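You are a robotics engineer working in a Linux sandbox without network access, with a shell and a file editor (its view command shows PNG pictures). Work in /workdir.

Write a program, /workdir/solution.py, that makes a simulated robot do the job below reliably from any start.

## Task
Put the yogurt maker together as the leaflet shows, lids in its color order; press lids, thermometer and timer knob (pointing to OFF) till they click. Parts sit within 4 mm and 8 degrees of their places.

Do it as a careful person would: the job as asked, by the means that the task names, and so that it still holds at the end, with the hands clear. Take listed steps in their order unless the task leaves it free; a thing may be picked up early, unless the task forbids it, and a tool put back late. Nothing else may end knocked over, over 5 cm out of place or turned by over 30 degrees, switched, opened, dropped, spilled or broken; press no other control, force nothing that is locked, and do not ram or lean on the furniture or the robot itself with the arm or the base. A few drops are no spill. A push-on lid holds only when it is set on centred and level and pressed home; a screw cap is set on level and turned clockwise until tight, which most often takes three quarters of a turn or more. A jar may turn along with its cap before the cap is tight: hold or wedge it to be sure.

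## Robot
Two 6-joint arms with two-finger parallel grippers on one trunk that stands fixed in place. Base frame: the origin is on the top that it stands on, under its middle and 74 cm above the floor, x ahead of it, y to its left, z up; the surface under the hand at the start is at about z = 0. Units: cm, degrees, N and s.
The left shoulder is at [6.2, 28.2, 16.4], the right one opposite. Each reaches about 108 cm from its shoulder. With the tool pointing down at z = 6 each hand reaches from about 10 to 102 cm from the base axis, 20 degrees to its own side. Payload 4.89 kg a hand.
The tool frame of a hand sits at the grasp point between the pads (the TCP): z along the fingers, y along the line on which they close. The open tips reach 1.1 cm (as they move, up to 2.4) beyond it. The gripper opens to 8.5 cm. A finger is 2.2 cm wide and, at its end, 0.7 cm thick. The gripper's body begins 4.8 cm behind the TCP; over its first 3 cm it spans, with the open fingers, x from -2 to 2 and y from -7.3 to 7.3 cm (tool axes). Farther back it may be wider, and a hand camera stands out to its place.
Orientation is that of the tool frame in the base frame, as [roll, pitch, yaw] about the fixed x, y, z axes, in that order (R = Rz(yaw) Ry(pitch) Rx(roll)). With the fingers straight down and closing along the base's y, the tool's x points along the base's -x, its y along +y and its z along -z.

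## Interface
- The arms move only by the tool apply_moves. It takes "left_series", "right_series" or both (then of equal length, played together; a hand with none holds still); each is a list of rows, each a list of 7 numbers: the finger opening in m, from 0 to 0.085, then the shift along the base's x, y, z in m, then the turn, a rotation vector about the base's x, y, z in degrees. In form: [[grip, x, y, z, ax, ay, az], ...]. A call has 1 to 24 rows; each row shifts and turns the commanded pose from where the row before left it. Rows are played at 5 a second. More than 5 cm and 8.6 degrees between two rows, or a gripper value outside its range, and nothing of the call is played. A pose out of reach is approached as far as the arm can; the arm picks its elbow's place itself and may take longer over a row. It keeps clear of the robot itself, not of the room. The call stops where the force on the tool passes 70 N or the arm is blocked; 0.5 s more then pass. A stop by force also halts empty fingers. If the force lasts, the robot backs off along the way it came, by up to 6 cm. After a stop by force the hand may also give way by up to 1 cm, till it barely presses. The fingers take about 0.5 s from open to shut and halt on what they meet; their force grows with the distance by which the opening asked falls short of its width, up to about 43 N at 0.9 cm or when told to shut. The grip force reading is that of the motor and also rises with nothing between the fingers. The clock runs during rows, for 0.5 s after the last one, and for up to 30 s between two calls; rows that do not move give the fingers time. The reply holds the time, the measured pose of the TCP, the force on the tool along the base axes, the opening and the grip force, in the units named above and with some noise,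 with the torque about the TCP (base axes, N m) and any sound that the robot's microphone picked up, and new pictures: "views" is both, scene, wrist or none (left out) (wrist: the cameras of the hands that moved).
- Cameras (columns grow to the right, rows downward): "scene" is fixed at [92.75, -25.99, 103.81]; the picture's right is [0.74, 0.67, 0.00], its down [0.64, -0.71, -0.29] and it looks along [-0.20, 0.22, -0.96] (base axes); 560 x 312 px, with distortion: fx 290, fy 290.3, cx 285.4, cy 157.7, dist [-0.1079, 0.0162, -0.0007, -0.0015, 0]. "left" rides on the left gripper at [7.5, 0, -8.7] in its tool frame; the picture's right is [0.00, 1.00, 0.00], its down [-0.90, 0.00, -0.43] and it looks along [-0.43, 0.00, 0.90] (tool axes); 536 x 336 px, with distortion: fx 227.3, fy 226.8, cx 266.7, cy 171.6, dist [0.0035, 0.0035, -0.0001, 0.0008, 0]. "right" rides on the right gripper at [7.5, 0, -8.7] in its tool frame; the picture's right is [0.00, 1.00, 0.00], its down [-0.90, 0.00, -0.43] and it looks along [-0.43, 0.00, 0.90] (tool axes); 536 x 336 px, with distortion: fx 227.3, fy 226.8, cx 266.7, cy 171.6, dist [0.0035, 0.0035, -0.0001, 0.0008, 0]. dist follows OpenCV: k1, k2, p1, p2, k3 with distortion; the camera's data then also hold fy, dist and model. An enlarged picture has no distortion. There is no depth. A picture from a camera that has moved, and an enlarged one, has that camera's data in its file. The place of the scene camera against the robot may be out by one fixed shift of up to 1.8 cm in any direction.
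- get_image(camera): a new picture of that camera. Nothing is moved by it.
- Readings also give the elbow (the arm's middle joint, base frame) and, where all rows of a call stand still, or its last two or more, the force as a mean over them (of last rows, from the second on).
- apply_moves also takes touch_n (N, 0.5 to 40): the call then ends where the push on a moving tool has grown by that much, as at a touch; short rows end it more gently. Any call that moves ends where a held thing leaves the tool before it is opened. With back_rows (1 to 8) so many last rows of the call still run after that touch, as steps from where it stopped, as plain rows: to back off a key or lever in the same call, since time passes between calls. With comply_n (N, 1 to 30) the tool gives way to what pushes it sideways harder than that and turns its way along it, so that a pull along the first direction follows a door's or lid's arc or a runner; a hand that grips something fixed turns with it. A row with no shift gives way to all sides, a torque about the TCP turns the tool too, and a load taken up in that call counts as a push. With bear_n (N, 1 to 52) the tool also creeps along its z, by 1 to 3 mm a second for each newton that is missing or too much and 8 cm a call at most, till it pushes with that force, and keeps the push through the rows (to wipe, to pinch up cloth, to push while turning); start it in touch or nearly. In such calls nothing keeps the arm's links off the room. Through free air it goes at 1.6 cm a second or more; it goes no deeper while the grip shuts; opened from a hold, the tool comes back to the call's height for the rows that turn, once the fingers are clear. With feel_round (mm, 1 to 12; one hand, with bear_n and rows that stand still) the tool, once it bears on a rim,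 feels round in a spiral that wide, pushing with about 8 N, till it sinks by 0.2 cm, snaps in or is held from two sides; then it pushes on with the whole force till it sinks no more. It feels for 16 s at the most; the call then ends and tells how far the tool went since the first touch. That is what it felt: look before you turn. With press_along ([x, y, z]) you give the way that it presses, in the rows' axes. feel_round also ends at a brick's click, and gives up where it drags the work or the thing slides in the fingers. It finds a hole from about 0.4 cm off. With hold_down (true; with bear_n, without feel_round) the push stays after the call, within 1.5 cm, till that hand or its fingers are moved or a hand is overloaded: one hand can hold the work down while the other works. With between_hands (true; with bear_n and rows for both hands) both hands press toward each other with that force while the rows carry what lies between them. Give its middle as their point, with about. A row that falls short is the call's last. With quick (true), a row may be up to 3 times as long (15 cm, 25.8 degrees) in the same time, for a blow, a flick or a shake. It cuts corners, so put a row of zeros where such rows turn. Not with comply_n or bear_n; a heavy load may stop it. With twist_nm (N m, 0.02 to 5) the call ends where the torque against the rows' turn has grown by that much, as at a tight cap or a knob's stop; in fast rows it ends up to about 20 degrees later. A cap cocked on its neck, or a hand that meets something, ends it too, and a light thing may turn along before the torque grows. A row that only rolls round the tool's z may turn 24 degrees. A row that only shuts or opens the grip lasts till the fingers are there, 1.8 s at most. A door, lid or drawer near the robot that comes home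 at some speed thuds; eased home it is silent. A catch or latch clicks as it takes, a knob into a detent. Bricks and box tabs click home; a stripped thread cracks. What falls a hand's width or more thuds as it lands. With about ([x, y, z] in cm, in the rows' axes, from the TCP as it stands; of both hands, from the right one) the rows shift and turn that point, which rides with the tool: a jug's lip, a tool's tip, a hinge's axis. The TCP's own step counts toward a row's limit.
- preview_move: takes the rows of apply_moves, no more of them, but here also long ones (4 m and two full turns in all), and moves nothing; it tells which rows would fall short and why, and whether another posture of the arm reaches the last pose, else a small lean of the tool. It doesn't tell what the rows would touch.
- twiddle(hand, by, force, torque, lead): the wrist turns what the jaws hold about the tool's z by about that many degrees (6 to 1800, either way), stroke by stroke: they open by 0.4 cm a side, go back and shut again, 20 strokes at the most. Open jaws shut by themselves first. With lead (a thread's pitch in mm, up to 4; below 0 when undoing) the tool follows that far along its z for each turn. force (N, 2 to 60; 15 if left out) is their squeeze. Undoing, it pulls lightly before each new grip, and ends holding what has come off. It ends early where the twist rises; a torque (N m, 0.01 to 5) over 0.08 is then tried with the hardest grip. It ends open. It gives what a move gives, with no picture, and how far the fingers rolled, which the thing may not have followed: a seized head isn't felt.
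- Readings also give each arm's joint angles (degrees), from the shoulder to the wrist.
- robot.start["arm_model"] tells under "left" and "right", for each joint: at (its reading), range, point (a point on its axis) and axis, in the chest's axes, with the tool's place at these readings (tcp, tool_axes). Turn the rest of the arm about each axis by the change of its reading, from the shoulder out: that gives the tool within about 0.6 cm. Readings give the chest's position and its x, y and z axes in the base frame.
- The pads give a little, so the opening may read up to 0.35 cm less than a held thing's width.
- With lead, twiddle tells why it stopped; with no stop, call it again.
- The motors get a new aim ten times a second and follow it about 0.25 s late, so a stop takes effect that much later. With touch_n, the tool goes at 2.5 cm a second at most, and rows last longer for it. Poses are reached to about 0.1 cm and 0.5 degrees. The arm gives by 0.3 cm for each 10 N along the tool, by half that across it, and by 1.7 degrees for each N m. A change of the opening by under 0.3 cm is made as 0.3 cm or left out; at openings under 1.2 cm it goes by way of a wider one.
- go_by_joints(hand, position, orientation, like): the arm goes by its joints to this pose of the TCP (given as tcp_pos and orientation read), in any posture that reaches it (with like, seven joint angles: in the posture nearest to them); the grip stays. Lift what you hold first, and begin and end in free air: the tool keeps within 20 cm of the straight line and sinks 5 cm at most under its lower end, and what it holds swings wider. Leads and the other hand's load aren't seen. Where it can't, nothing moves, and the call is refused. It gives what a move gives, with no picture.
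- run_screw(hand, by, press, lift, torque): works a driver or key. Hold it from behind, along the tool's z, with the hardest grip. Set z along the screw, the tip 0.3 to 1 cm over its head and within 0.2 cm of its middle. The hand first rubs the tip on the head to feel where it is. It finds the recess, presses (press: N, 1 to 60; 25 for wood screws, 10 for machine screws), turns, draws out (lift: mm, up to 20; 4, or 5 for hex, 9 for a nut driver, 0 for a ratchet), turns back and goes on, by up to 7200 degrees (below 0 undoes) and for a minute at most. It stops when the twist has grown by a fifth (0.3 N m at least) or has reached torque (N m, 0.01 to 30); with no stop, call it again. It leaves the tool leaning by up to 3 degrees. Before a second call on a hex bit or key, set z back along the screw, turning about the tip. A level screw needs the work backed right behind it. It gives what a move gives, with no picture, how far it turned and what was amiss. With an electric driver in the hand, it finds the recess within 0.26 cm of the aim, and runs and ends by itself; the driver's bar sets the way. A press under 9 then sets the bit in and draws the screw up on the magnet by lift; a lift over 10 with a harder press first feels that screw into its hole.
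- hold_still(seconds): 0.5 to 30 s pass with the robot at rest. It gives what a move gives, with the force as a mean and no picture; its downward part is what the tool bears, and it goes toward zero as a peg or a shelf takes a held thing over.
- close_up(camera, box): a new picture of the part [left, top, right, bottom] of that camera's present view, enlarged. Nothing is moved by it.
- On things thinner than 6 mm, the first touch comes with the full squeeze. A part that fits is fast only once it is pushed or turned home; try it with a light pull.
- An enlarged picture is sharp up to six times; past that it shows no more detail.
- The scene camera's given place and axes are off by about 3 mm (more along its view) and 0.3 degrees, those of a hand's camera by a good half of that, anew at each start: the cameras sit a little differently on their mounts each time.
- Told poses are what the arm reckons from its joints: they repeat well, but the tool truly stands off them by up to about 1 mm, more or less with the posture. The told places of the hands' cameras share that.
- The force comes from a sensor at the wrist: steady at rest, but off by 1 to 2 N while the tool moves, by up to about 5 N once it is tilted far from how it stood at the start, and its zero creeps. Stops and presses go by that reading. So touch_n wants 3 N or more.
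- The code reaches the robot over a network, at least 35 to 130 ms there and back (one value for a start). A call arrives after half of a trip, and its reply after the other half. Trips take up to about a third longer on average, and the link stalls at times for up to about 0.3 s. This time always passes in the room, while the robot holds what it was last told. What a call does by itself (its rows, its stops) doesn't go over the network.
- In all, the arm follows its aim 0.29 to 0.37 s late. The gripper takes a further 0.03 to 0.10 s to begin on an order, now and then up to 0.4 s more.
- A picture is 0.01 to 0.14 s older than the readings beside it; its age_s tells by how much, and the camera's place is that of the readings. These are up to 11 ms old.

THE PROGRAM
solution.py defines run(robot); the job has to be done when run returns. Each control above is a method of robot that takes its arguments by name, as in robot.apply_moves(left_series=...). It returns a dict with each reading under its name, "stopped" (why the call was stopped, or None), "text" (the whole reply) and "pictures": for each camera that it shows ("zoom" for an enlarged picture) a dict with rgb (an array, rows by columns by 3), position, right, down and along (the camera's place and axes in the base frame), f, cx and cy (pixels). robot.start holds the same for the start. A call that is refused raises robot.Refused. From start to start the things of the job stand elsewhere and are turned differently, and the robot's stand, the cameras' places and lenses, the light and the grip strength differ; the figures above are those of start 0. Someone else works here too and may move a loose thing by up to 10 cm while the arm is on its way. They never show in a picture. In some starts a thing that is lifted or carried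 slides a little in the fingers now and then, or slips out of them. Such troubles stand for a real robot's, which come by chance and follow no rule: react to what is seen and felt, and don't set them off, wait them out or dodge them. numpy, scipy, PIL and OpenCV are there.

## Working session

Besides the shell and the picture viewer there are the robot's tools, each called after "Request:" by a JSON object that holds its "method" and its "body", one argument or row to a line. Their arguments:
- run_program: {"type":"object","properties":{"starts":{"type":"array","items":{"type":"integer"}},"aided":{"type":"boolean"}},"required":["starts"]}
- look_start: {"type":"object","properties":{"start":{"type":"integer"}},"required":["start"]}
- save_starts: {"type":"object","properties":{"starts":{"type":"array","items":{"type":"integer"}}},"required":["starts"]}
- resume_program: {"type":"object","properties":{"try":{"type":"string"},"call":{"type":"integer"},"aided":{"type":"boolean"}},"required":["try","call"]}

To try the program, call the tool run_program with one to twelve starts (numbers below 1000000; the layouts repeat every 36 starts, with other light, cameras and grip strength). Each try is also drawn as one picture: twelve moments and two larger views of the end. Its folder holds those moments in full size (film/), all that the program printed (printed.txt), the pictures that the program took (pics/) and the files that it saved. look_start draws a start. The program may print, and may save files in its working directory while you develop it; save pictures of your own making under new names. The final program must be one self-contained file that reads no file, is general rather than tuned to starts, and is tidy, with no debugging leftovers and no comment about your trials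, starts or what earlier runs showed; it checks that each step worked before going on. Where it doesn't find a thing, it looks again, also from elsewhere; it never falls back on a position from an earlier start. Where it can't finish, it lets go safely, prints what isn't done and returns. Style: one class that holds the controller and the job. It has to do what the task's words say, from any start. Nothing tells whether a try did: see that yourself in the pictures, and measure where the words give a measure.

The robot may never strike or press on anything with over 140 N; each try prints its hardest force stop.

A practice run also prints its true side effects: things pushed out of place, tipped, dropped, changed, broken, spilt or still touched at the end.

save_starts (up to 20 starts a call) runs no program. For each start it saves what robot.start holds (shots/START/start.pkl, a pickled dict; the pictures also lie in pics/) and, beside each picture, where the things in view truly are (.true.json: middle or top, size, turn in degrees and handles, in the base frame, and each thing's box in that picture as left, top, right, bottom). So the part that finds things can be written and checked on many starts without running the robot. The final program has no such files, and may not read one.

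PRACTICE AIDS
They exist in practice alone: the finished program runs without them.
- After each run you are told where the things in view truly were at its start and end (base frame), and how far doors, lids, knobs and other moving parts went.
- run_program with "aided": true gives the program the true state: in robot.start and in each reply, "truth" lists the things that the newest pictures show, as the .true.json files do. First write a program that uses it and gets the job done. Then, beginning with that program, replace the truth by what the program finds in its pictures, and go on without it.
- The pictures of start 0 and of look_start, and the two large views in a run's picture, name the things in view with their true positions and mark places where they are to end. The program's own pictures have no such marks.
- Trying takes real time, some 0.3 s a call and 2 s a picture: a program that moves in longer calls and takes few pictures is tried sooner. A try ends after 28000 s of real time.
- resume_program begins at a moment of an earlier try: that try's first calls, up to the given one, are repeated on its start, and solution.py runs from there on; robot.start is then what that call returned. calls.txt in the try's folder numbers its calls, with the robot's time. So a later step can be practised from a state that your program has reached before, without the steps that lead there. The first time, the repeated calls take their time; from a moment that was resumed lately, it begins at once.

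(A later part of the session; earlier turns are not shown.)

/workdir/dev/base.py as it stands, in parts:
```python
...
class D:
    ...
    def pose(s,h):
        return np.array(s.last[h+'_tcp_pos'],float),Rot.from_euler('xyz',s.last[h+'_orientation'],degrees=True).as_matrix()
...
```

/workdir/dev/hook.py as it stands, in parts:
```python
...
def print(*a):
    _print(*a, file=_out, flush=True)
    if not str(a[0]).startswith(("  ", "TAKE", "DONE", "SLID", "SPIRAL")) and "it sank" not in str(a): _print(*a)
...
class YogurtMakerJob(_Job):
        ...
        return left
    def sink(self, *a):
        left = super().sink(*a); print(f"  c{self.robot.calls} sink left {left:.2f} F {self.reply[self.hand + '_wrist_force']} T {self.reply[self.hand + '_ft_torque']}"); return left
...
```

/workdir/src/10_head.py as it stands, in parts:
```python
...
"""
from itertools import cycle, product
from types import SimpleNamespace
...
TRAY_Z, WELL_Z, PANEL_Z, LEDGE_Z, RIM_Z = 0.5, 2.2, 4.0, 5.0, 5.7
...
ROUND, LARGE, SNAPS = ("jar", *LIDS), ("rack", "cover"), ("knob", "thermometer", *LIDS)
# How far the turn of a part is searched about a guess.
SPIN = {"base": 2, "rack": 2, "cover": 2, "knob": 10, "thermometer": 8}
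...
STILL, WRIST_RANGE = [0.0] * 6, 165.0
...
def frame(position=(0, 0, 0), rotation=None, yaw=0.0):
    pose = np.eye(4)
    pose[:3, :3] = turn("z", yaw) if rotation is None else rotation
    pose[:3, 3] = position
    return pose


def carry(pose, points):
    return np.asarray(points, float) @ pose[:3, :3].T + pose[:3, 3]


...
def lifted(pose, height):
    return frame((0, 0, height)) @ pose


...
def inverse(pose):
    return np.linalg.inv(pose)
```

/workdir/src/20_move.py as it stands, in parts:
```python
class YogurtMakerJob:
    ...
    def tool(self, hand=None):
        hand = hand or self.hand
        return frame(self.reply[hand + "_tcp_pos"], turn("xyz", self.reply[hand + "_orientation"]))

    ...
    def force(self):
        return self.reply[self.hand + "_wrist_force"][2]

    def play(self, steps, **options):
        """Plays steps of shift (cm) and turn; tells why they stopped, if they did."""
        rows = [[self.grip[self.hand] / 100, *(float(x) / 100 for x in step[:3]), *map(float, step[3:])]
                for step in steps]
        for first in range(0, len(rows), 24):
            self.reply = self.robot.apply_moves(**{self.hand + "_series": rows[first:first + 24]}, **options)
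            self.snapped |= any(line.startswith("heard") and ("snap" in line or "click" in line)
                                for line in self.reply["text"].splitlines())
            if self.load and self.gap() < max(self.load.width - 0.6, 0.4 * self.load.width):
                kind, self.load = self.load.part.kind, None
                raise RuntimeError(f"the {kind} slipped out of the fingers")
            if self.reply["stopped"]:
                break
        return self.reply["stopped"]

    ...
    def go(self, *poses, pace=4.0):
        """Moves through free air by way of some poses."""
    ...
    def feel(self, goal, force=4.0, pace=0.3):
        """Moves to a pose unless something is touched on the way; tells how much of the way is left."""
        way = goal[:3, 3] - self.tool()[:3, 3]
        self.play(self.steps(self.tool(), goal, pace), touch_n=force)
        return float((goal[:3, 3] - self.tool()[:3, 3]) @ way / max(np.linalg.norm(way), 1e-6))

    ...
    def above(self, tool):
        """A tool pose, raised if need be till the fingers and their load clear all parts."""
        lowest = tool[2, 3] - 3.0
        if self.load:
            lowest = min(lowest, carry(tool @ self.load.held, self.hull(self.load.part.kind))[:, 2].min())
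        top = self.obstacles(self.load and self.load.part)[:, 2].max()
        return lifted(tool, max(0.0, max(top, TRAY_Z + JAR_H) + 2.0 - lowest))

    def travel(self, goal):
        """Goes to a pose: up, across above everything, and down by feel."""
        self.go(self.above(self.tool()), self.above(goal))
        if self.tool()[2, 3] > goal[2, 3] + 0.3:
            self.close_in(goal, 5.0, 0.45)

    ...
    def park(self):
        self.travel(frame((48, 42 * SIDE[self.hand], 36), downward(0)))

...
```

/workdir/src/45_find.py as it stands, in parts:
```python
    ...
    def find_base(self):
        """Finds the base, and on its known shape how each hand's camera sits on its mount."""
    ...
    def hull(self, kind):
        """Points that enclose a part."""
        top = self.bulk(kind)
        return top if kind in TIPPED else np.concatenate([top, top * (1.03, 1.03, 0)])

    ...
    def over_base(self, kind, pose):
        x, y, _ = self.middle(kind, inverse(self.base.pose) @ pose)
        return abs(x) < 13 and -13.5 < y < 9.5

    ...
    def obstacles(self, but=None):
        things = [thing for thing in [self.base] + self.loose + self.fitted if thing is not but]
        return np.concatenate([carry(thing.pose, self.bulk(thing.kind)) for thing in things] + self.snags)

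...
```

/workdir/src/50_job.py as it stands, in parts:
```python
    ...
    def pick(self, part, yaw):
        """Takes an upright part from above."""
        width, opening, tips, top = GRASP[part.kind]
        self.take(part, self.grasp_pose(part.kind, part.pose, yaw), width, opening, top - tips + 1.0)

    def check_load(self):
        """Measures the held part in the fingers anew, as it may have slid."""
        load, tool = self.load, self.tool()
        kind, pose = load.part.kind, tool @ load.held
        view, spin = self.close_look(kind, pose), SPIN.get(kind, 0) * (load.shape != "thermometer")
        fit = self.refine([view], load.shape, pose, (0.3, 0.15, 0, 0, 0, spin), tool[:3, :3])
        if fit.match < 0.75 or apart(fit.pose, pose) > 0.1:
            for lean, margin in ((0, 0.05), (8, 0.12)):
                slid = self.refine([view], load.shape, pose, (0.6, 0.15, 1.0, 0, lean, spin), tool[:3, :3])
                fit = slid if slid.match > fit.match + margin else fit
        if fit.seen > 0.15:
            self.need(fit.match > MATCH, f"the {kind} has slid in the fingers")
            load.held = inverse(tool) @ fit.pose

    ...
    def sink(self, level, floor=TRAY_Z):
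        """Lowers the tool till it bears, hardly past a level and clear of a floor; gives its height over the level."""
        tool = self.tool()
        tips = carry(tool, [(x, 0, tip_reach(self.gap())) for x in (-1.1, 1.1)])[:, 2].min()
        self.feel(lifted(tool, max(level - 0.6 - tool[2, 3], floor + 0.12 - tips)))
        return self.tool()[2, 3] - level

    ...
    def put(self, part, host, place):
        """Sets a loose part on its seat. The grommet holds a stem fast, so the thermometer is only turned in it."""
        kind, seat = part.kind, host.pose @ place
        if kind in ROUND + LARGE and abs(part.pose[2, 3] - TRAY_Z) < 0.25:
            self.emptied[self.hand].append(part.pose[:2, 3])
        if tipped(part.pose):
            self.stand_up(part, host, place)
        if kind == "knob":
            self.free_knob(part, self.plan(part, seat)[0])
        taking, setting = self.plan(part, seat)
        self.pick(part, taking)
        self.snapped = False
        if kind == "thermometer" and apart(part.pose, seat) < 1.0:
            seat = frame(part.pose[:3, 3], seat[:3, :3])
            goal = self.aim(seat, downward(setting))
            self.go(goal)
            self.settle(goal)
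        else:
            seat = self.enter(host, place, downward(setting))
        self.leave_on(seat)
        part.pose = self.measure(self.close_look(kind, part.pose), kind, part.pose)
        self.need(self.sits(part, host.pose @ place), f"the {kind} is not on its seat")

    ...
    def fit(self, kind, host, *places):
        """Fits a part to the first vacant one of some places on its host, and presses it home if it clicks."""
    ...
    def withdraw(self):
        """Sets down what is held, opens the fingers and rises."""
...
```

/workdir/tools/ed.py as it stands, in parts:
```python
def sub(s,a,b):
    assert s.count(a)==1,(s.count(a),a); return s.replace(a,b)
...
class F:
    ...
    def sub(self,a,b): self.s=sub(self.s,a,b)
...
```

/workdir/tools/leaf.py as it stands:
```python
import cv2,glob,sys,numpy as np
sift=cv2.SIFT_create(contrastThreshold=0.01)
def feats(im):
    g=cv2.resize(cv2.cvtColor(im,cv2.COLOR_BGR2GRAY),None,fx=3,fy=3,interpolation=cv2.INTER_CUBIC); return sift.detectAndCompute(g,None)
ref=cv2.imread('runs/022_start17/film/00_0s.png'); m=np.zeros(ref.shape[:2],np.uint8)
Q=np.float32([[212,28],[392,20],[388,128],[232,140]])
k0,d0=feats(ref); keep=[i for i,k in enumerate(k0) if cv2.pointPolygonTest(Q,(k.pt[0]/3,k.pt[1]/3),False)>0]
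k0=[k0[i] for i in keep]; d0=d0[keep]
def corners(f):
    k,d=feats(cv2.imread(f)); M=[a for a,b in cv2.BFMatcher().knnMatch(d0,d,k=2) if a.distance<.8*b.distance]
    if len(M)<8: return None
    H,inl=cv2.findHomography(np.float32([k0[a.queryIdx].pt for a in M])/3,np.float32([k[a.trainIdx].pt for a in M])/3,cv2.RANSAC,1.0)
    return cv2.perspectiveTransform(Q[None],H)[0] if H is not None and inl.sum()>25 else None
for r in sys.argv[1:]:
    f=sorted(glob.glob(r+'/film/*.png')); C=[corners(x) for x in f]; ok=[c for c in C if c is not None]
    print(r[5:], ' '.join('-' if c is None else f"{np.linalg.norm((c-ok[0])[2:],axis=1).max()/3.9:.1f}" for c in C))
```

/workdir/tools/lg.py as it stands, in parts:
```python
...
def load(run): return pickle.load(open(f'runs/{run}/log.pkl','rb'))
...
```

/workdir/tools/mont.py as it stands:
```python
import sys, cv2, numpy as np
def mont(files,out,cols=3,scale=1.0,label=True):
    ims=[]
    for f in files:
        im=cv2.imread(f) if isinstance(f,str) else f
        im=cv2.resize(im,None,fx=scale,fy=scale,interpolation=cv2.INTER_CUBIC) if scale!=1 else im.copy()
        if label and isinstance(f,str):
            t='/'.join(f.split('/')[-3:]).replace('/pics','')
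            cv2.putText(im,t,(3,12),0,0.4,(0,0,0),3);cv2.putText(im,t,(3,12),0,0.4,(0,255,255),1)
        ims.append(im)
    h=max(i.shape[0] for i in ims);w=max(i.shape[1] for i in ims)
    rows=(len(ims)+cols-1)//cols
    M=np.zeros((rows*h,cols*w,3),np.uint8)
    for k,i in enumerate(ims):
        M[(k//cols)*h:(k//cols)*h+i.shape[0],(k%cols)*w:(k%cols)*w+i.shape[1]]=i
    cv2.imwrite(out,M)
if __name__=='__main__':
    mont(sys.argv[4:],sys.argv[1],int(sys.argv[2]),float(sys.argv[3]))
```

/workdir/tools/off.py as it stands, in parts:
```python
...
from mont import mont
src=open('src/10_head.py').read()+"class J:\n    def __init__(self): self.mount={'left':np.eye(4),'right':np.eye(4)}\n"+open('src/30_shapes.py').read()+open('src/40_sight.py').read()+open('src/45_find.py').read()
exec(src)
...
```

```bash
cd /workdir && cat > tools/arm.py <<'EOF'
import pickle,numpy as np
from scipy.spatial.transform import Rotation as R
LF=pickle.load(open('v/leaflets.pkl','rb'))
def boardpts(n):
    e=LF[n]; x,y,yaw,sl=e['q']; u,v=np.meshgrid(np.linspace(-21,21,43),np.linspace(0,29.7,31)); u=u.ravel(); v=v.ravel()
    P=np.stack([-v*np.sin(sl),u,v*np.cos(sl)+0.2],1)
    return P@R.from_euler('z',yaw).as_matrix().T+(x,y,0)
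def arm(tcp,side,lean=0.):
    ax=np.array([6.0,42.0*side,16.4]); d=np.array(tcp)-ax; r=np.hypot(*d[:2])
    h=np.arctan2(d[1],d[0])+side*np.arcsin(13.3/r); f=np.array([np.cos(h),np.sin(h),0]); inw=side*np.array([np.sin(h),-np.cos(h),0])
    l=np.radians(lean); a=np.sqrt(r*r-13.3**2)-24.2*np.sin(l)-10*np.cos(l); b=d[2]+24.2*np.cos(l)-10*np.sin(l)
    D=np.hypot(a,b); el=np.arctan2(b,a)+np.arccos(np.clip((42.5**2+D*D-39.2**2)/(2*42.5*D),-1,1))
    S=ax+13.8*inw; return S,np.cos(el)*f+np.sin(el)*np.array([0,0,1.]),inw,np.degrees(el)
def clear(n,tcp,side,lean=0.):
    S,u,inw,el=arm(tcp,side,lean); P=boardpts(n)-S
    t=np.clip(P@u,0,42.5); up=np.linalg.norm(P-np.outer(t,u),axis=1).min()-5.0
    t=np.clip(P@inw,-6,1.5); ho=np.linalg.norm(P-np.outer(t,inw),axis=1).min()-6.0
    return min(up,ho)
if __name__=='__main__':
  for n in range(36):
    b=LF[n]['base']; yaw=np.radians(b['yaw']); u=np.array([np.cos(yaw),np.sin(yaw)]); v=np.array([-u[1],u[0]]); c=np.array(b['centre'][:2])+2.15*v
    holes=[c+x*u+y*v for x in(-7.2,0,7.2) for y in (3.9,-3.9)]
    o=f"{n:2d} base {c[0]:.0f} {c[1]:4.0f} |"
    for s in (1,-1):
        o+=f" first {clear(n,(52,30*s,36),s):5.1f} park {clear(n,(48,42*s,36),s):5.1f} cal {clear(n,(*c,21),s):5.1f} holes {min(clear(n,(*h,10 if s>0 else 8),s) for h in holes):5.1f} tray {min(clear(n,(c[0]+dx,c[1]+s*dy,3),s) for dx,dy in ((-10,29),(11,42),(3,20))):5.1f}"
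        if s<0: o+=f" knob {clear(n,(*(c+7.45*u-10.8*v),7),s):5.1f}"
        o+=" |"
    print(o)
EOF
python3 tools/arm.py; python3 tools/leaf.py runs/02[0-6]_* 2>&1 | awk '{m=0; n=0; for(i=NF;i>1&&n<3;i--) if($i!="-"){n++; if(m==0||$i<m) m=$i} if(m>0.7) print}'
```

```text
 0 base 60   -1 | first  17.2 park  13.8 cal  16.7 holes  11.5 tray   9.8 | first  16.4 park  12.8 cal  16.2 holes  11.2 tray   7.9 knob   7.0 |
 1 base 50  -10 | first  16.2 park  14.8 cal  17.7 holes  11.7 tray  15.1 | first   6.4 park   3.4 cal  10.0 holes   6.3 tray  -3.2 knob   5.0 |
 2 base 55   -6 | first  16.7 park  14.1 cal  17.3 holes  11.7 tray  12.5 | first  12.9 park   9.5 cal  14.9 holes  11.0 tray   3.5 knob   7.8 |
 3 base 47   -7 | first  10.3 park   9.3 cal  13.3 holes   8.8 tray   9.8 | first  -0.5 park  -3.3 cal   4.1 holes   0.7 tray  -3.7 knob  -0.1 |
 4 base 49  -11 | first  19.6 park  18.4 cal  21.1 holes  15.0 tray  18.9 | first   6.0 park   3.1 cal   9.9 holes   6.3 tray  -3.7 knob   4.7 |
 5 base 56    5 | first  12.9 park   9.5 cal  14.3 holes  10.6 tray   5.0 | first  15.1 park  12.1 cal  15.6 holes  10.0 tray   9.5 knob   5.7 |
 6 base 48   -7 | first   6.8 park   4.4 cal  11.0 holes   7.1 tray   3.0 | first   8.9 park   6.5 cal  13.0 holes   9.3 tray   5.9 knob   6.9 |
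 7 base 48   -6 | first   7.8 park   7.0 cal  10.7 holes   6.7 tray   7.2 | first  -0.9 park  -3.3 cal   3.5 holes   0.0 tray  -3.0 knob  -0.9 |
 8 base 47   -1 | first   5.9 park   4.1 cal   9.6 holes   5.9 tray   4.4 | first   2.5 park   0.7 cal   7.0 holes   3.5 tray   0.9 knob   1.4 |
 9 base 55    4 | first   6.0 park   3.2 cal   8.2 holes   4.9 tray   0.3 | first  10.2 park   8.0 cal  11.1 holes   5.9 tray   7.6 knob   2.9 |
10 base 59    3 | first  17.1 park  13.5 cal  17.5 holes  13.1 tray   9.3 | first  15.9 park  12.4 cal  15.6 holes  10.1 tray   8.4 knob   5.8 |
11 base 55   -7 | first  13.5 park  11.3 cal  14.0 holes   8.6 tray  10.5 | first   9.1 park   6.1 cal  11.4 holes   7.7 tray   0.5 knob   5.1 |
12 base 64  -12 | first  21.1 park  17.7 cal  14.4 holes   4.8 tray  11.4 | first  13.7 park  11.5 cal  14.0 holes  10.9 tray  11.4 knob   9.0 |
13 base 57  -11 | first  17.6 park  15.6 cal  15.7 holes   8.6 tray  14.5 | first  10.7 park   7.7 cal  12.0 holes   8.1 tray  -0.4 knob   6.0 |
14 base 58    5 | first  10.0 park   7.1 cal  10.9 holes   7.6 tray   2.1 | first  13.3 park  10.7 cal  12.8 holes   6.9 tray   8.8 knob   2.9 |
15 base 50    4 | first   1.9 park  -0.2 cal   5.7 holes   2.8 tray   0.0 | first   7.1 park   5.5 cal   9.7 holes   5.5 tray   6.0 knob  11.0 |
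16 base 46   -0 | first   7.9 park   6.9 cal  11.7 holes   8.3 tray   6.9 | first  -0.8 park  -3.0 cal   4.4 holes   1.1 tray  -2.4 knob  -0.3 |
17 base 52   11 | first   2.5 park  -0.4 cal   5.4 holes   1.6 tray  -3.6 | first  11.4 park  10.2 cal  11.9 holes   6.4 tray  10.6 knob   9.8 |
18 base 63   -1 | first  16.8 park  14.8 cal  16.6 holes  11.7 tray  15.6 | first  22.0 park  18.8 cal  20.1 holes  13.2 tray  13.2 knob   8.0 |
19 base 52    4 | first   5.9 park   2.9 cal   9.3 holes   6.2 tray  -1.5 | first  11.7 park   9.9 cal  13.8 holes   8.7 tray  10.0 knob   5.6 |
20 base 64   -2 | first  17.9 park  14.5 cal  15.0 holes   9.3 tray   9.8 | first  15.6 park  12.0 cal  13.5 holes   8.4 tray   6.2 knob   3.8 |
21 base 54   -7 | first  12.6 park  10.9 cal  13.5 holes   8.4 tray  11.0 | first   6.0 park   3.0 cal   8.7 holes   5.1 tray  -2.5 knob   3.1 |
22 base 50  -12 | first  13.2 park  12.7 cal  14.1 holes   9.1 tray  13.2 | first  -0.3 park  -3.1 cal   3.0 holes  -0.7 tray  -4.7 knob  -1.1 |
23 base 59   -0 | first  14.6 park  11.5 cal  14.7 holes   9.9 tray   8.4 | first  13.1 park   9.8 cal  13.4 holes   8.8 tray   5.4 knob   5.1 |
24 base 49   -4 | first   0.7 park  -1.6 cal   5.2 holes   1.5 tray  -2.0 | first   7.6 park   6.4 cal  10.9 holes   7.1 tray   6.4 knob  10.5 |
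25 base 51    4 | first   8.8 park   6.2 cal  12.0 holes   8.6 tray   4.6 | first  10.0 park   7.3 cal  12.9 holes   8.2 tray   5.3 knob   5.0 |
26 base 53   -5 | first  13.5 park  11.3 cal  15.0 holes   9.7 tray  10.6 | first   8.2 park   5.2 cal  11.1 holes   7.4 tray   0.1 knob   5.3 |
27 base 63   -1 | first  16.5 park  13.1 cal  14.3 holes   9.1 tray   8.5 | first  15.7 park  12.2 cal  14.0 holes   8.7 tray   7.0 knob   4.2 |
28 base 57    6 | first   9.4 park   6.7 cal  10.6 holes   6.1 tray   4.8 | first  10.6 park   7.8 cal  10.8 holes   4.9 tray   5.1 knob   6.4 |
29 base 65   -0 | first  16.9 park  13.3 cal  13.7 holes   7.1 tray   7.6 | first  15.9 park  12.5 cal  12.7 holes   5.8 tray   7.6 knob   7.7 |
30 base 51    5 | first   6.0 park   3.2 cal   9.6 holes   6.4 tray   0.5 | first  10.3 park   8.1 cal  12.8 holes   7.7 tray   7.7 knob   4.5 |
31 base 64    4 | first  16.4 park  12.7 cal  14.6 holes  10.2 tray   6.9 | first  19.0 park  15.5 cal  15.7 holes   9.1 tray  10.5 knob   3.0 |
32 base 64   -1 | first  18.2 park  14.6 cal  15.7 holes  10.4 tray   9.1 | first  17.3 park  13.7 cal  15.1 holes   9.4 tray   8.4 knob   4.5 |
33 base 62   -0 | first  15.5 park  12.9 cal  14.0 holes   7.8 tray  10.9 | first  11.2 park   8.1 cal  10.6 holes   5.0 tray   1.7 knob   6.1 |
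34 base 54   10 | first   8.2 park   5.2 cal  10.7 holes   7.1 tray  -1.1 | first  13.1 park  11.3 cal  13.5 holes   7.2 tray  11.2 knob   3.9 |
35 base 62    1 | first  16.8 park  13.2 cal  15.4 holes   9.3 tray   8.2 | first  16.9 park  13.4 cal  15.1 holes   8.2 tray   8.6 knob  10.6 |
021_start3 0.0 - 3.5 3.6 3.5 3.7 3.5 3.5 3.5 3.5 3.4 3.5
022_start1 0.0 - 1.9 1.6 1.5 1.7 1.7 1.6 1.6 1.8 1.7 1.7
022_start15 0.0 1.8 1.7 1.7 1.7 1.7 1.7 1.7 2.1 2.3 - 2.2
022_start17 0.0 2.6 2.5 2.4 3.2 2.5 2.9 2.5 2.6 2.8 2.9 3.0
022_start24 0.0 - 1.5 - 1.9 1.6 1.6 1.6 1.5 1.5 1.1 1.7
026_start17 0.0 2.3 2.5 2.5 2.5 2.5 2.5 2.5 3.0 3.2 3.7 3.2
026_start4 0.0 - 2.4 2.9 2.5 2.5 - 2.4 2.5 2.5 2.5 2.6
026_start7 0.0 - 2.0 2.5 - 3.0 - 2.6 2.6 2.7 2.7 2.6
```

```bash
cd /workdir && ls shots/54/pics shots/12/pics; python3 tools/mont.py v/a.png 3 1.0 shots/54/pics/*scene.png shots/54/pics/*left.png shots/54/pics/*right.png shots/12/pics/*scene.png shots/12/pics/*left.png shots/12/pics/*right.png; ls runs | grep -E "start(54|18|126)$"
```

```text
shots/12/pics:
000_left.json
000_left.png
000_left.true.json
000_right.json
000_right.png
000_right.true.json
000_scene.json
000_scene.png
000_scene.true.json

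shots/54/pics:
000_left.json
000_left.png
000_left.true.json
000_right.json
000_right.png
000_right.true.json
000_scene.json
000_scene.png
000_scene.true.json
```

View /workdir/v/a.png

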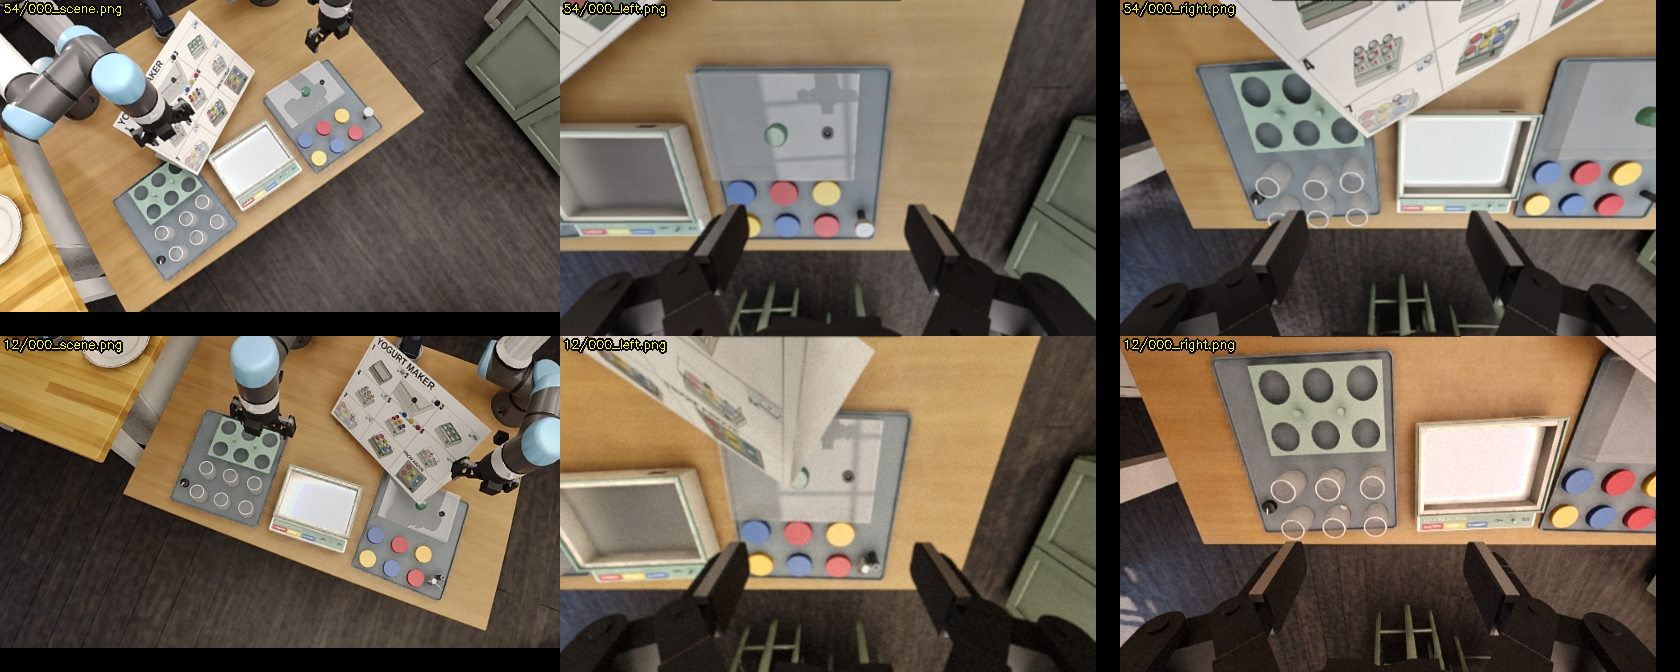

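```bash
cd /workdir && cat dev/x0.py; sed -i 's/self.travel(frame((48, 42 \* SIDE\[self.hand\], 36), downward(0)))/self.travel(frame((60, 42 * SIDE[self.hand], 36), downward(0)))/' src/20_move.py && cat > dev/w1.py <<'EOF'

_Job2 = YogurtMakerJob
class YogurtMakerJob(_Job2):
    def read(self):
        self.play([STILL] * 4); return np.array(self.reply[self.hand + "_wrist_force"] + self.reply[self.hand + "_ft_torque"])
    def settle(self, goal):
        super().settle(goal)
        if sys._getframe(1).f_code.co_name == "take": self.tare = self.read()
    def enter(self, host, place, rotation):
        kind = self.load.part.kind
        for dz in (0.5, 0.5, 1.0):
            self.go(lifted(self.tool(), dz), pace=0.3); print("WEIGH", kind, dz, self.read() - self.tare)
        self.withdraw(); print("AFTER", self.read() - self.tare); raise KeyboardInterrupt
    def assemble(self):
        self.find_base()
        for kind, z in (("rack", WELL_Z), ("cover", LEDGE_Z)):
            try: self.fit(kind, self.base, frame((0, 0, z)))
            except KeyboardInterrupt: pass
EOF
./x.sh dev/w1.py
```

```text
def bare(robot, hand, grip):
    j = YogurtMakerJob.__new__(YogurtMakerJob)
    j.robot, j.reply, j.hand = Spy(robot), robot.start, hand
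    j.grip = {"left": 8.5, "right": 8.5}; j.grip[hand] = grip
    j.mount = {h: np.eye(4) for h in SIDE}; j.loose, j.fitted = [], []
    j.lens = {hand: j.make_view(hand, robot.get_image(camera=hand)["pictures"][hand], j.tool(), 8.5)}
    return j
def brief(j, tag=""):
    r, h = j.reply, j.hand
    extra = [l for l in r["text"].split("\n") if not l.startswith(("left_", "right_", "chest", "time_s", "right joints", "left joints", "stops so far"))]
    print(tag, r["time_s"], r[h + "_tcp_pos"], r[h + "_orientation"], "F", r[h + "_wrist_force"], "T", r[h + "_ft_torque"], "gap", r[h + "_finger_gap"], extra)
def restored(robot, state):
    j = YogurtMakerJob.__new__(YogurtMakerJob)
    j.__dict__.update(pickle.loads(state)); j.robot, j.reply = Spy(robot), robot.start
    j.vantages = {hand: cycle(VANTAGES) for hand in SIDE}
    if not isinstance(j.emptied, dict): j.emptied = {"left": [], "right": []}
    return j
def keep(vs): return [dict(hand=v.hand, picture=v.picture, tool=v.tool, gap=v.gap, free=np.packbits(v.free), pose=v.pose, truth=v.truth) for v in vs]
```

Request:
{"method": "run_program", "body": {
  "starts": [54,12,16,41],
  "aided": true
}}

```text
start 54: the program ran to its end; ended at 258 s after 119 calls; force stops 0; side effects: none; picture: runs/041_start54/film.png
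truly, at the start (base frame, cm): yogurt maker base middle [64.8, -1.4, 2.9], turned 90.0 degrees; jar rack middle [54.3, -30.8, 2.8], turned 94.0 degrees; yogurt jar middle [75.1, -37.2, 3.9], turned 94.0 degrees; yogurt jar middle [67.2, -37.7, 3.9], turned 94.0 degrees; yogurt jar middle [74.6, -29.3, 3.9], turned 94.0 degrees; yogurt jar middle [67.8, -29.0, 3.9], turned 78.0 degrees; yogurt jar middle [74.1, -21.5, 3.9], turned 94.0 degrees; yogurt jar middle [66.2, -22.0, 3.9], turned 94.0 degrees; clear cover middle [54.3, 27.0, 4.4], turned 90.0 degrees; red jar lid middle [67.2, 26.0, 1.1], turned 90.0 degrees; red jar lid middle [75.0, 34.0, 1.1], turned 90.0 degrees; yellow jar lid middle [75.0, 18.0, 1.1], turned 90.0 degrees; yellow jar lid middle [67.2, 34.0, 1.1], turned 90.0 degrees; blue jar lid middle [75.0, 26.0, 1.1], turned 90.0 degrees; blue jar lid middle [67.2, 18.0, 1.1], turned 90.0 degrees; dial thermometer middle [72.3, 40.8, 3.4], turned 90.0 degrees
truly, at the end (base frame, cm): yogurt maker base middle [64.8, -1.4, 2.9], turned 90.0 degrees; jar rack middle [54.2, -30.7, 2.8], turned 94.0 degrees; yogurt jar middle [75.1, -37.2, 3.9], turned 94.0 degrees; yogurt jar middle [67.2, -37.7, 3.9], turned 94.0 degrees; yogurt jar middle [74.6, -29.3, 3.9], turned 94.0 degrees; yogurt jar middle [67.8, -29.0, 3.9], turned 78.0 degrees; yogurt jar middle [74.1, -21.5, 3.9], turned 94.0 degrees; yogurt jar middle [66.2, -22.0, 3.9], turned 94.0 degrees; clear cover middle [55.7, 29.6, 4.4], turned 90.0 degrees; red jar lid middle [67.2, 26.0, 1.1], turned 90.0 degrees; red jar lid middle [75.0, 34.0, 1.1], turned 90.0 degrees; yellow jar lid middle [75.0, 18.0, 1.1], turned 90.0 degrees; yellow jar lid middle [67.2, 34.0, 1.1], turned 90.0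 degrees; blue jar lid middle [75.0, 26.0, 1.1], turned 90.0 degrees; blue jar lid middle [67.2, 18.0, 1.1], turned 90.0 degrees; dial thermometer middle [72.3, 40.8, 3.4], turned 90.0 degrees
WEIGH rack 0.5 [-0.5   0.   -2.7  -0.12 -0.18 -0.01]
WEIGH rack 0.5 [ 0.    0.2  -2.7  -0.16 -0.1  -0.01]
WEIGH rack 1.0 [ 0.5  -0.1  -2.4  -0.14 -0.07 -0.03]
AFTER [ 0.4  -0.1  -0.5   0.01  0.06  0.  ]
Trying again: the cover is not where it was
WEIGH cover 0.5 [ 0.   -0.1  -2.8   0.03 -0.01 -0.02]
WEIGH cover 0.5 [-0.2  -0.5  -2.8   0.09 -0.02 -0.03]
WEIGH cover 1.0 [-0.2  -0.1  -2.8   0.   -0.04 -0.01]
AFTER [-0.3  -0.4  -0.3   0.08 -0.06 -0.02]

start 12: the program ran to its end; ended at 276 s after 135 calls; force stops 0; side effects: none; picture: runs/041_start12/film.png
truly, at the start (base frame, cm): yogurt maker base middle [65.9, -11.9, 2.9], turned 93.0 degrees; jar rack middle [53.9, -40.7, 2.8], turned 93.0 degrees; yogurt jar middle [74.6, -47.6, 3.9], turned 93.0 degrees; yogurt jar middle [66.7, -47.9, 3.9], turned 93.0 degrees; yogurt jar middle [74.3, -39.7, 3.9], turned 93.0 degrees; yogurt jar middle [66.4, -40.0, 3.9], turned 93.0 degrees; yogurt jar middle [73.9, -31.8, 3.9], turned 93.0 degrees; yogurt jar middle [66.0, -32.2, 3.9], turned 93.0 degrees; clear cover middle [54.3, 17.8, 4.4], turned 88.0 degrees; red jar lid middle [67.1, 16.5, 1.1], turned 88.0 degrees; red jar lid middle [75.1, 24.3, 1.1], turned 88.0 degrees; yellow jar lid middle [74.7, 8.3, 1.1], turned 88.0 degrees; yellow jar lid middle [67.3, 24.5, 1.1], turned 88.0 degrees; blue jar lid middle [74.9, 16.3, 1.1], turned 88.0 degrees; blue jar lid middle [66.9, 8.5, 1.1], turned 88.0 degrees; dial thermometer middle [74.9, 30.9, 2.2], turned 154.0 degrees
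truly, at the end (base frame, cm): yogurt maker base middle [65.9, -11.9, 2.9], turned 93.0 degrees; jar rack middle [53.9, -40.7, 2.8], turned 93.0 degrees; yogurt jar middle [74.6, -47.6, 3.9], turned 93.0 degrees; yogurt jar middle [66.7, -47.9, 3.9], turned 93.0 degrees; yogurt jar middle [74.3, -39.7, 3.9], turned 93.0 degrees; yogurt jar middle [66.4, -40.0, 3.9], turned 93.0 degrees; yogurt jar middle [73.9, -31.8, 3.9], turned 93.0 degrees; yogurt jar middle [66.0, -32.2, 3.9], turned 93.0 degrees; clear cover middle [54.1, 17.8, 4.4], turned 88.0 degrees; red jar lid middle [67.1, 16.5, 1.1], turned 88.0 degrees; red jar lid middle [75.1, 24.3, 1.1], turned 88.0 degrees; yellow jar lid middle [74.7, 8.3, 1.1], turned 88.0 degrees; yellow jar lid middle [67.3, 24.5, 1.1], turned 88.0 degrees; blue jar lid middle [74.9, 16.3, 1.1], turned 88.0 degrees; blue jar lid middle [66.9, 8.5, 1.1], turned 88.0 degrees; dial thermometer middle [74.9, 30.9, 2.2], turned 154.0 degrees
WEIGH rack 0.5 [ 0.6  -0.1  -1.    0.03  0.1   0.01]
WEIGH rack 0.5 [ 0.5   0.   -1.5   0.01  0.08  0.  ]
WEIGH rack 1.0 [ 0.6   0.1  -1.5   0.    0.09 -0.01]
AFTER [ 0.1  -0.1  -0.8   0.03  0.02  0.  ]
Trying again: something is in the hand's way
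WEIGH cover 0.5 [ 0.1  -0.2  -4.1   0.1  -0.11  0.01]
WEIGH cover 0.5 [ 0.8  -0.1  -4.1   0.07 -0.04  0.03]
WEIGH cover 1.0 [ 0.7  -0.1  -4.3   0.09 -0.04 -0.03]
AFTER [ 0.5  -0.3  -0.4   0.06  0.08 -0.01]

start 16: the program ran to its end; ended at 209 s after 99 calls; force stops 0; side effects: none; picture: runs/041_start16/film.png
truly, at the start (base frame, cm): yogurt maker base middle [48.6, -0.1, 2.9], turned 93.0 degrees; jar rack middle [39.7, -29.8, 2.8], turned 92.0 degrees; yogurt jar middle [60.3, -37.0, 3.9], turned 92.0 degrees; yogurt jar middle [52.4, -37.2, 3.9], turned 92.0 degrees; yogurt jar middle [60.1, -29.1, 3.9], turned 92.0 degrees; yogurt jar middle [52.2, -29.3, 3.9], turned 92.0 degrees; yogurt jar middle [59.9, -21.2, 3.9], turned 92.0 degrees; yogurt jar middle [52.0, -21.4, 3.9], turned 92.0 degrees; clear cover middle [39.3, 27.0, 4.4], turned 90.0 degrees; red jar lid middle [52.2, 26.0, 1.1], turned 90.0 degrees; red jar lid middle [60.0, 34.0, 1.1], turned 90.0 degrees; yellow jar lid middle [60.0, 18.0, 1.1], turned 90.0 degrees; yellow jar lid middle [52.2, 34.0, 1.1], turned 90.0 degrees; blue jar lid middle [60.0, 26.0, 1.1], turned 90.0 degrees; blue jar lid middle [52.2, 18.0, 1.1], turned 90.0 degrees; dial thermometer middle [57.3, 40.8, 3.4], turned 90.0 degrees
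truly, at the end (base frame, cm): yogurt maker base middle [48.6, -0.1, 2.9], turned 93.0 degrees; jar rack middle [39.6, -29.8, 2.8], turned 92.0 degrees; yogurt jar middle [60.3, -37.0, 3.9], turned 92.0 degrees; yogurt jar middle [52.4, -37.2, 3.9], turned 92.0 degrees; yogurt jar middle [60.1, -29.1, 3.9], turned 92.0 degrees; yogurt jar middle [52.2, -29.3, 3.9], turned 92.0 degrees; yogurt jar middle [59.9, -21.2, 3.9], turned 92.0 degrees; yogurt jar middle [52.0, -21.4, 3.9], turned 92.0 degrees; clear cover middle [39.3, 27.0, 4.4], turned 90.0 degrees; red jar lid middle [52.2, 26.0, 1.1], turned 90.0 degrees; red jar lid middle [60.0, 34.0, 1.1], turned 90.0 degrees; yellow jar lid middle [60.0, 18.0, 1.1], turned 90.0 degrees; yellow jar lid middle [52.2, 34.0, 1.1], turned 90.0 degrees; blue jar lid middle [60.0, 26.0, 1.1], turned 90.0 degrees; blue jar lid middle [52.2, 18.0, 1.1], turned 90.0 degrees; dial thermometer middle [57.3, 40.8, 3.4], turned 90.0 degrees
WEIGH rack 0.5 [-0.7   0.1  -1.6   0.02 -0.12 -0.03]
WEIGH rack 0.5 [-0.6  -0.1  -1.8   0.03 -0.11 -0.02]
WEIGH rack 1.0 [-0.2   0.3  -1.5  -0.02 -0.05 -0.02]
AFTER [ 0.5  -0.4  -0.6   0.08  0.04 -0.01]
WEIGH cover 0.5 [-0.1   0.3  -2.7  -0.03 -0.02 -0.01]
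WEIGH cover 0.5 [-0.1   0.5  -3.2  -0.05 -0.02 -0.01]
WEIGH cover 1.0 [ 0.    0.   -3.2   0.02 -0.01 -0.01]
AFTER [ 0.2   0.4  -0.2  -0.02  0.02 -0.01]

start 41: the program ran to its end; ended at 199 s after 100 calls; force stops 0; side effects: none; picture: runs/041_start41/film.png
truly, at the start (base frame, cm): yogurt maker base middle [58.5, 4.9, 2.9], turned 93.0 degrees; jar rack middle [49.2, -26.9, 2.8], turned 96.0 degrees; yogurt jar middle [71.5, -31.4, 3.9], turned -142.0 degrees; yogurt jar middle [62.4, -33.3, 3.9], turned 96.0 degrees; yogurt jar middle [68.0, -24.0, 3.9], turned 13.0 degrees; yogurt jar middle [61.6, -25.5, 3.9], turned 96.0 degrees; yogurt jar middle [68.6, -16.8, 3.9], turned 96.0 degrees; yogurt jar middle [60.8, -17.6, 3.9], turned 96.0 degrees; clear cover middle [49.3, 32.0, 4.4], turned 90.0 degrees; red jar lid middle [62.2, 31.0, 1.1], turned 90.0 degrees; red jar lid middle [70.0, 39.0, 1.1], turned 90.0 degrees; yellow jar lid middle [70.0, 23.0, 1.1], turned 90.0 degrees; yellow jar lid middle [62.2, 39.0, 1.1], turned 90.0 degrees; blue jar lid middle [70.0, 31.0, 1.1], turned 90.0 degrees; blue jar lid middle [62.2, 23.0, 1.1], turned 90.0 degrees; dial thermometer middle [67.3, 45.8, 3.4], turned 90.0 degrees
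truly, at the end (base frame, cm): yogurt maker base middle [58.5, 4.9, 2.9], turned 93.0 degrees; jar rack middle [49.2, -26.9, 2.8], turned 96.0 degrees; yogurt jar middle [71.5, -31.4, 3.9], turned -142.0 degrees; yogurt jar middle [62.4, -33.3, 3.9], turned 96.0 degrees; yogurt jar middle [68.0, -24.0, 3.9], turned 13.0 degrees; yogurt jar middle [61.6, -25.5, 3.9], turned 96.0 degrees; yogurt jar middle [68.6, -16.8, 3.9], turned 96.0 degrees; yogurt jar middle [60.8, -17.6, 3.9], turned 96.0 degrees; clear cover middle [49.4, 32.0, 4.4], turned 90.0 degrees; red jar lid middle [62.2, 31.0, 1.1], turned 90.0 degrees; red jar lid middle [70.0, 39.0, 1.1], turned 90.0 degrees; yellow jar lid middle [70.0, 23.0, 1.1], turned 90.0 degrees; yellow jar lid middle [62.2, 39.0, 1.1], turned 90.0 degrees; blue jar lid middle [70.0, 31.0, 1.1], turned 90.0 degrees; blue jar lid middle [62.2, 23.0, 1.1], turned 90.0 degrees; dial thermometer middle [67.3, 45.8, 3.4], turned 90.0 degrees
WEIGH rack 0.5 [ 0.3  -0.3  -1.3   0.06  0.06 -0.01]
WEIGH rack 0.5 [ 0.1  -0.1  -1.2   0.    0.05 -0.01]
WEIGH rack 1.0 [ 0.   -0.1  -1.3   0.02  0.04  0.  ]
AFTER [ 0.   -0.3  -0.6   0.05  0.04  0.  ]
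WEIGH cover 0.5 [ 0.1   0.4  -2.7  -0.06  0.02 -0.03]
WEIGH cover 0.5 [ 0.    0.2  -3.2  -0.06  0.   -0.02]
WEIGH cover 1.0 [ 0.1  -0.3  -2.9   0.03  0.02 -0.03]
AFTER [ 0.3  -0.4  -0.2   0.05  0.04 -0.03]
```

```bash
cd /workdir && grep -n "frame((60, 42" src/20_move.py; cat > /tmp/e.py <<'EOF'
exec(open("tools/ed.py").read())
with F("src/10_head.py") as f:
    f.sub('''# How far the turn of a part is searched about a guess.''', '''# The most that a large part weighs (N) with nothing on it, and the way that is open to it on its tray.
UNLADEN, WAY_OUT = {"rack": 2.0, "cover": 3.5}, {"rack": (0, -1, 0), "cover": (1, 0, 0)}
# How far the turn of a part is searched about a guess.''')
with F("src/20_move.py") as f:
    f.sub('''    def play(self, steps, **options):''', '''    def weigh(self):
        self.play([STILL] * 4)
        return -self.force()

    def play(self, steps, **options):''')
with F("src/50_job.py") as f:
    f.sub('''    def check_load(self):''', '''    def pick_large(self, part, yaw):
        """Takes the rack or the cover; where the leaflet weighs on it, draws it out and ahead, clear of that."""
        kind, tare = part.kind, self.weigh()
        self.pick(part, yaw)
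        self.go(lifted(self.tool(), 0.6), pace=0.3)
        if self.weigh() - tare < UNLADEN[kind] or self.over_base(kind, part.pose):
            return
        points, size = self.obstacles(part), self.hull(kind).max(0)[:2] + 0.5
        shifts = [frame(np.multiply(WAY_OUT[kind], way)) for way in np.arange(0, 11, 0.5)]
        free = takewhile(lambda shift: (np.abs(carry(inverse(shift @ part.pose), points)[:, :2]) > size).any(1).all(),
                         shifts)
        self.feel([shifts[0], *free][-1] @ self.tool(), 8.0, 0.45)
        self.go(lifted(self.tool(), 2.5), pace=0.7)
        self.travel(self.above(frame((self.base.pose[0, 3] - self.tool()[0, 3], 0, 0)) @ self.tool()))

    def check_load(self):''')
    f.sub('''        self.pick(part, taking)
        self.snapped = False''', '''        (self.pick_large if kind in LARGE else self.pick)(part, taking)
        self.snapped = False''')
with F("src/10_head.py") as f:
    f.sub("from itertools import cycle, product", "from itertools import cycle, product, takewhile")
EOF
python3 /tmp/e.py && python3 - <<'EOF'
s=open('/workdir/dev/hook.py').read()
if 'def weigh' not in s:
    s=s.replace("    def sink(self, *a):","    def weigh(self):\n        w = super().weigh(); print(f'  c{self.robot.calls} weigh {w}'); return w\n    def sink(self, *a):")
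    open('/workdir/dev/hook.py','w').write(s)
EOF
./build.sh; awk 'length>120' src/*.py
```

```text
121:        self.travel(frame((60, 42 * SIDE[self.hand], 36), downward(0)))
1416 solution.py
```

Request:
{"method": "run_program", "body": {
  "starts": [54,48],
  "aided": true
}}

```text
start 54: the program ran to its end; ended at 860 s after 556 calls; force stops 0; side effects: none; picture: runs/042_start54/film.png
truly, at the start (base frame, cm): yogurt maker base middle [64.8, -1.4, 2.9], turned 90.0 degrees; jar rack middle [54.3, -30.8, 2.8], turned 94.0 degrees; yogurt jar middle [75.1, -37.2, 3.9], turned 94.0 degrees; yogurt jar middle [67.2, -37.7, 3.9], turned 94.0 degrees; yogurt jar middle [74.6, -29.3, 3.9], turned 94.0 degrees; yogurt jar middle [67.8, -29.0, 3.9], turned 78.0 degrees; yogurt jar middle [74.1, -21.5, 3.9], turned 94.0 degrees; yogurt jar middle [66.2, -22.0, 3.9], turned 94.0 degrees; clear cover middle [54.3, 27.0, 4.4], turned 90.0 degrees; red jar lid middle [67.2, 26.0, 1.1], turned 90.0 degrees; red jar lid middle [75.0, 34.0, 1.1], turned 90.0 degrees; yellow jar lid middle [75.0, 18.0, 1.1], turned 90.0 degrees; yellow jar lid middle [67.2, 34.0, 1.1], turned 90.0 degrees; blue jar lid middle [75.0, 26.0, 1.1], turned 90.0 degrees; blue jar lid middle [67.2, 18.0, 1.1], turned 90.0 degrees; dial thermometer middle [72.3, 40.8, 3.4], turned 90.0 degrees
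truly, at the end (base frame, cm): yogurt maker base middle [64.8, -1.4, 2.9], turned 90.0 degrees; jar rack middle [62.7, -1.3, 4.5], turned 90.0 degrees; yogurt jar middle [66.6, -8.6, 5.6], turned 54.0 degrees; yogurt jar middle [58.8, -8.5, 5.6], turned 134.0 degrees; yogurt jar middle [66.6, -1.3, 5.6], turned 134.0 degrees; yogurt jar middle [58.8, -1.3, 5.6], turned 43.0 degrees; yogurt jar middle [66.7, 5.8, 5.6], turned 169.0 degrees; yogurt jar middle [58.8, 5.8, 5.6], turned 84.0 degrees; clear cover middle [62.6, -1.3, 8.9], turned 90.0 degrees; red jar lid middle [66.6, -8.6, 8.7], turned 115.0 degrees; red jar lid middle [58.8, -8.5, 8.7], turned 125.0 degrees; yellow jar lid middle [58.8, -1.3, 8.7], turned 40.0 degrees; yellow jar lid middle [66.6, -1.3, 8.7], turned 90.0 degrees; blue jar lid middle [58.8, 5.8, 8.7], turned 115.0 degrees; blue jar lid middle [66.7, 5.8, 8.7], turned 90.0 degrees; dial thermometer middle [62.7, 5.9, 9.7], turned 89.0 degrees

start 48: the program ran to its end; ended at 932 s after 596 calls; force stops 0; side effects: none; picture: runs/042_start48/film.png
truly, at the start (base frame, cm): yogurt maker base middle [65.9, -11.9, 2.9], turned 93.0 degrees; jar rack middle [53.9, -40.7, 2.8], turned 92.0 degrees; yogurt jar middle [74.6, -47.6, 3.9], turned 92.0 degrees; yogurt jar middle [66.7, -48.0, 3.9], turned 92.0 degrees; yogurt jar middle [74.3, -39.7, 3.9], turned 92.0 degrees; yogurt jar middle [66.4, -40.1, 3.9], turned 92.0 degrees; yogurt jar middle [73.9, -31.8, 3.9], turned 92.0 degrees; yogurt jar middle [66.0, -32.2, 3.9], turned 92.0 degrees; clear cover middle [54.3, 17.8, 4.4], turned 88.0 degrees; red jar lid middle [67.1, 16.4, 1.1], turned 88.0 degrees; red jar lid middle [75.1, 24.2, 1.1],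 turned 88.0 degrees; yellow jar lid middle [74.7, 8.2, 1.1], turned 88.0 degrees; yellow jar lid middle [67.4, 24.4, 1.1], turned 88.0 degrees; blue jar lid middle [74.9, 16.2, 1.1], turned 88.0 degrees; blue jar lid middle [66.9, 8.4, 1.1], turned 88.0 degrees; dial thermometer middle [74.9, 30.8, 2.2], turned 154.0 degrees
truly, at the end (base frame, cm): yogurt maker base middle [65.9, -11.9, 2.9], turned 93.0 degrees; jar rack middle [63.7, -12.0, 4.5], turned 93.0 degrees; yogurt jar middle [67.9, -19.0, 5.6], turned 52.0 degrees; yogurt jar middle [60.2, -19.5, 5.6], turned 138.0 degrees; yogurt jar middle [67.5, -11.9, 5.6], turned 134.0 degrees; yogurt jar middle [59.8, -12.2, 5.6], turned 133.0 degrees; yogurt jar middle [67.2, -4.8, 5.6], turned 179.0 degrees; yogurt jar middle [59.5, -5.1, 5.6], turned 99.0 degrees; clear cover middle [63.7, -12.0, 8.9], turned 93.0 degrees; red jar lid middle [67.9, -19.0, 8.7], turned -171.0 degrees; red jar lid middle [60.2, -19.5, 8.7], turned 133.0 degrees; yellow jar lid middle [67.5, -11.9, 8.7], turned 128.0 degrees; yellow jar lid middle [59.8, -12.2, 8.7], turned 88.0 degrees; blue jar lid middle [59.5, -5.1, 8.7], turned 88.0 degrees; blue jar lid middle [67.2, -4.8, 8.7], turned 88.0 degrees; dial thermometer middle [63.4, -4.8, 9.7], turned 92.0 degrees
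```

```bash
cd /workdir && grep -h "weigh\|Trying\|STOP\|SLID\|feel in p" runs/042_start54/log.txt | grep -v "in press"; echo; grep -h "weigh\|Trying\|STOP\|SLID\|feel in p" runs/042_start48/log.txt | grep -v "in press"; python3 tools/mont.py v/a.png 3 0.9 runs/042_start54/film/{00,05,11}_* runs/042_start48/film/{00,09,11}_*
```

```text
SLID knob c43 [-0.21 -0.17  0.2 ] [ 0.   -0.    0.52] gap 2.69
  c74 weigh 0.3
  c83 weigh 2.6
  c484 weigh -0.2
  c493 weigh 3.1

  c62 weigh -0.2
  c71 weigh 0.7
SLID jar c129 [-0.12 -0.11 -0.  ] [ 0. -0. -0.] gap 4.63
  c481 weigh 0.2
  c490 weigh 4.2
SLID cover c496 [ 0.47  0.04 -0.03] [-0.02  4.41  0.83] gap 3.0
```

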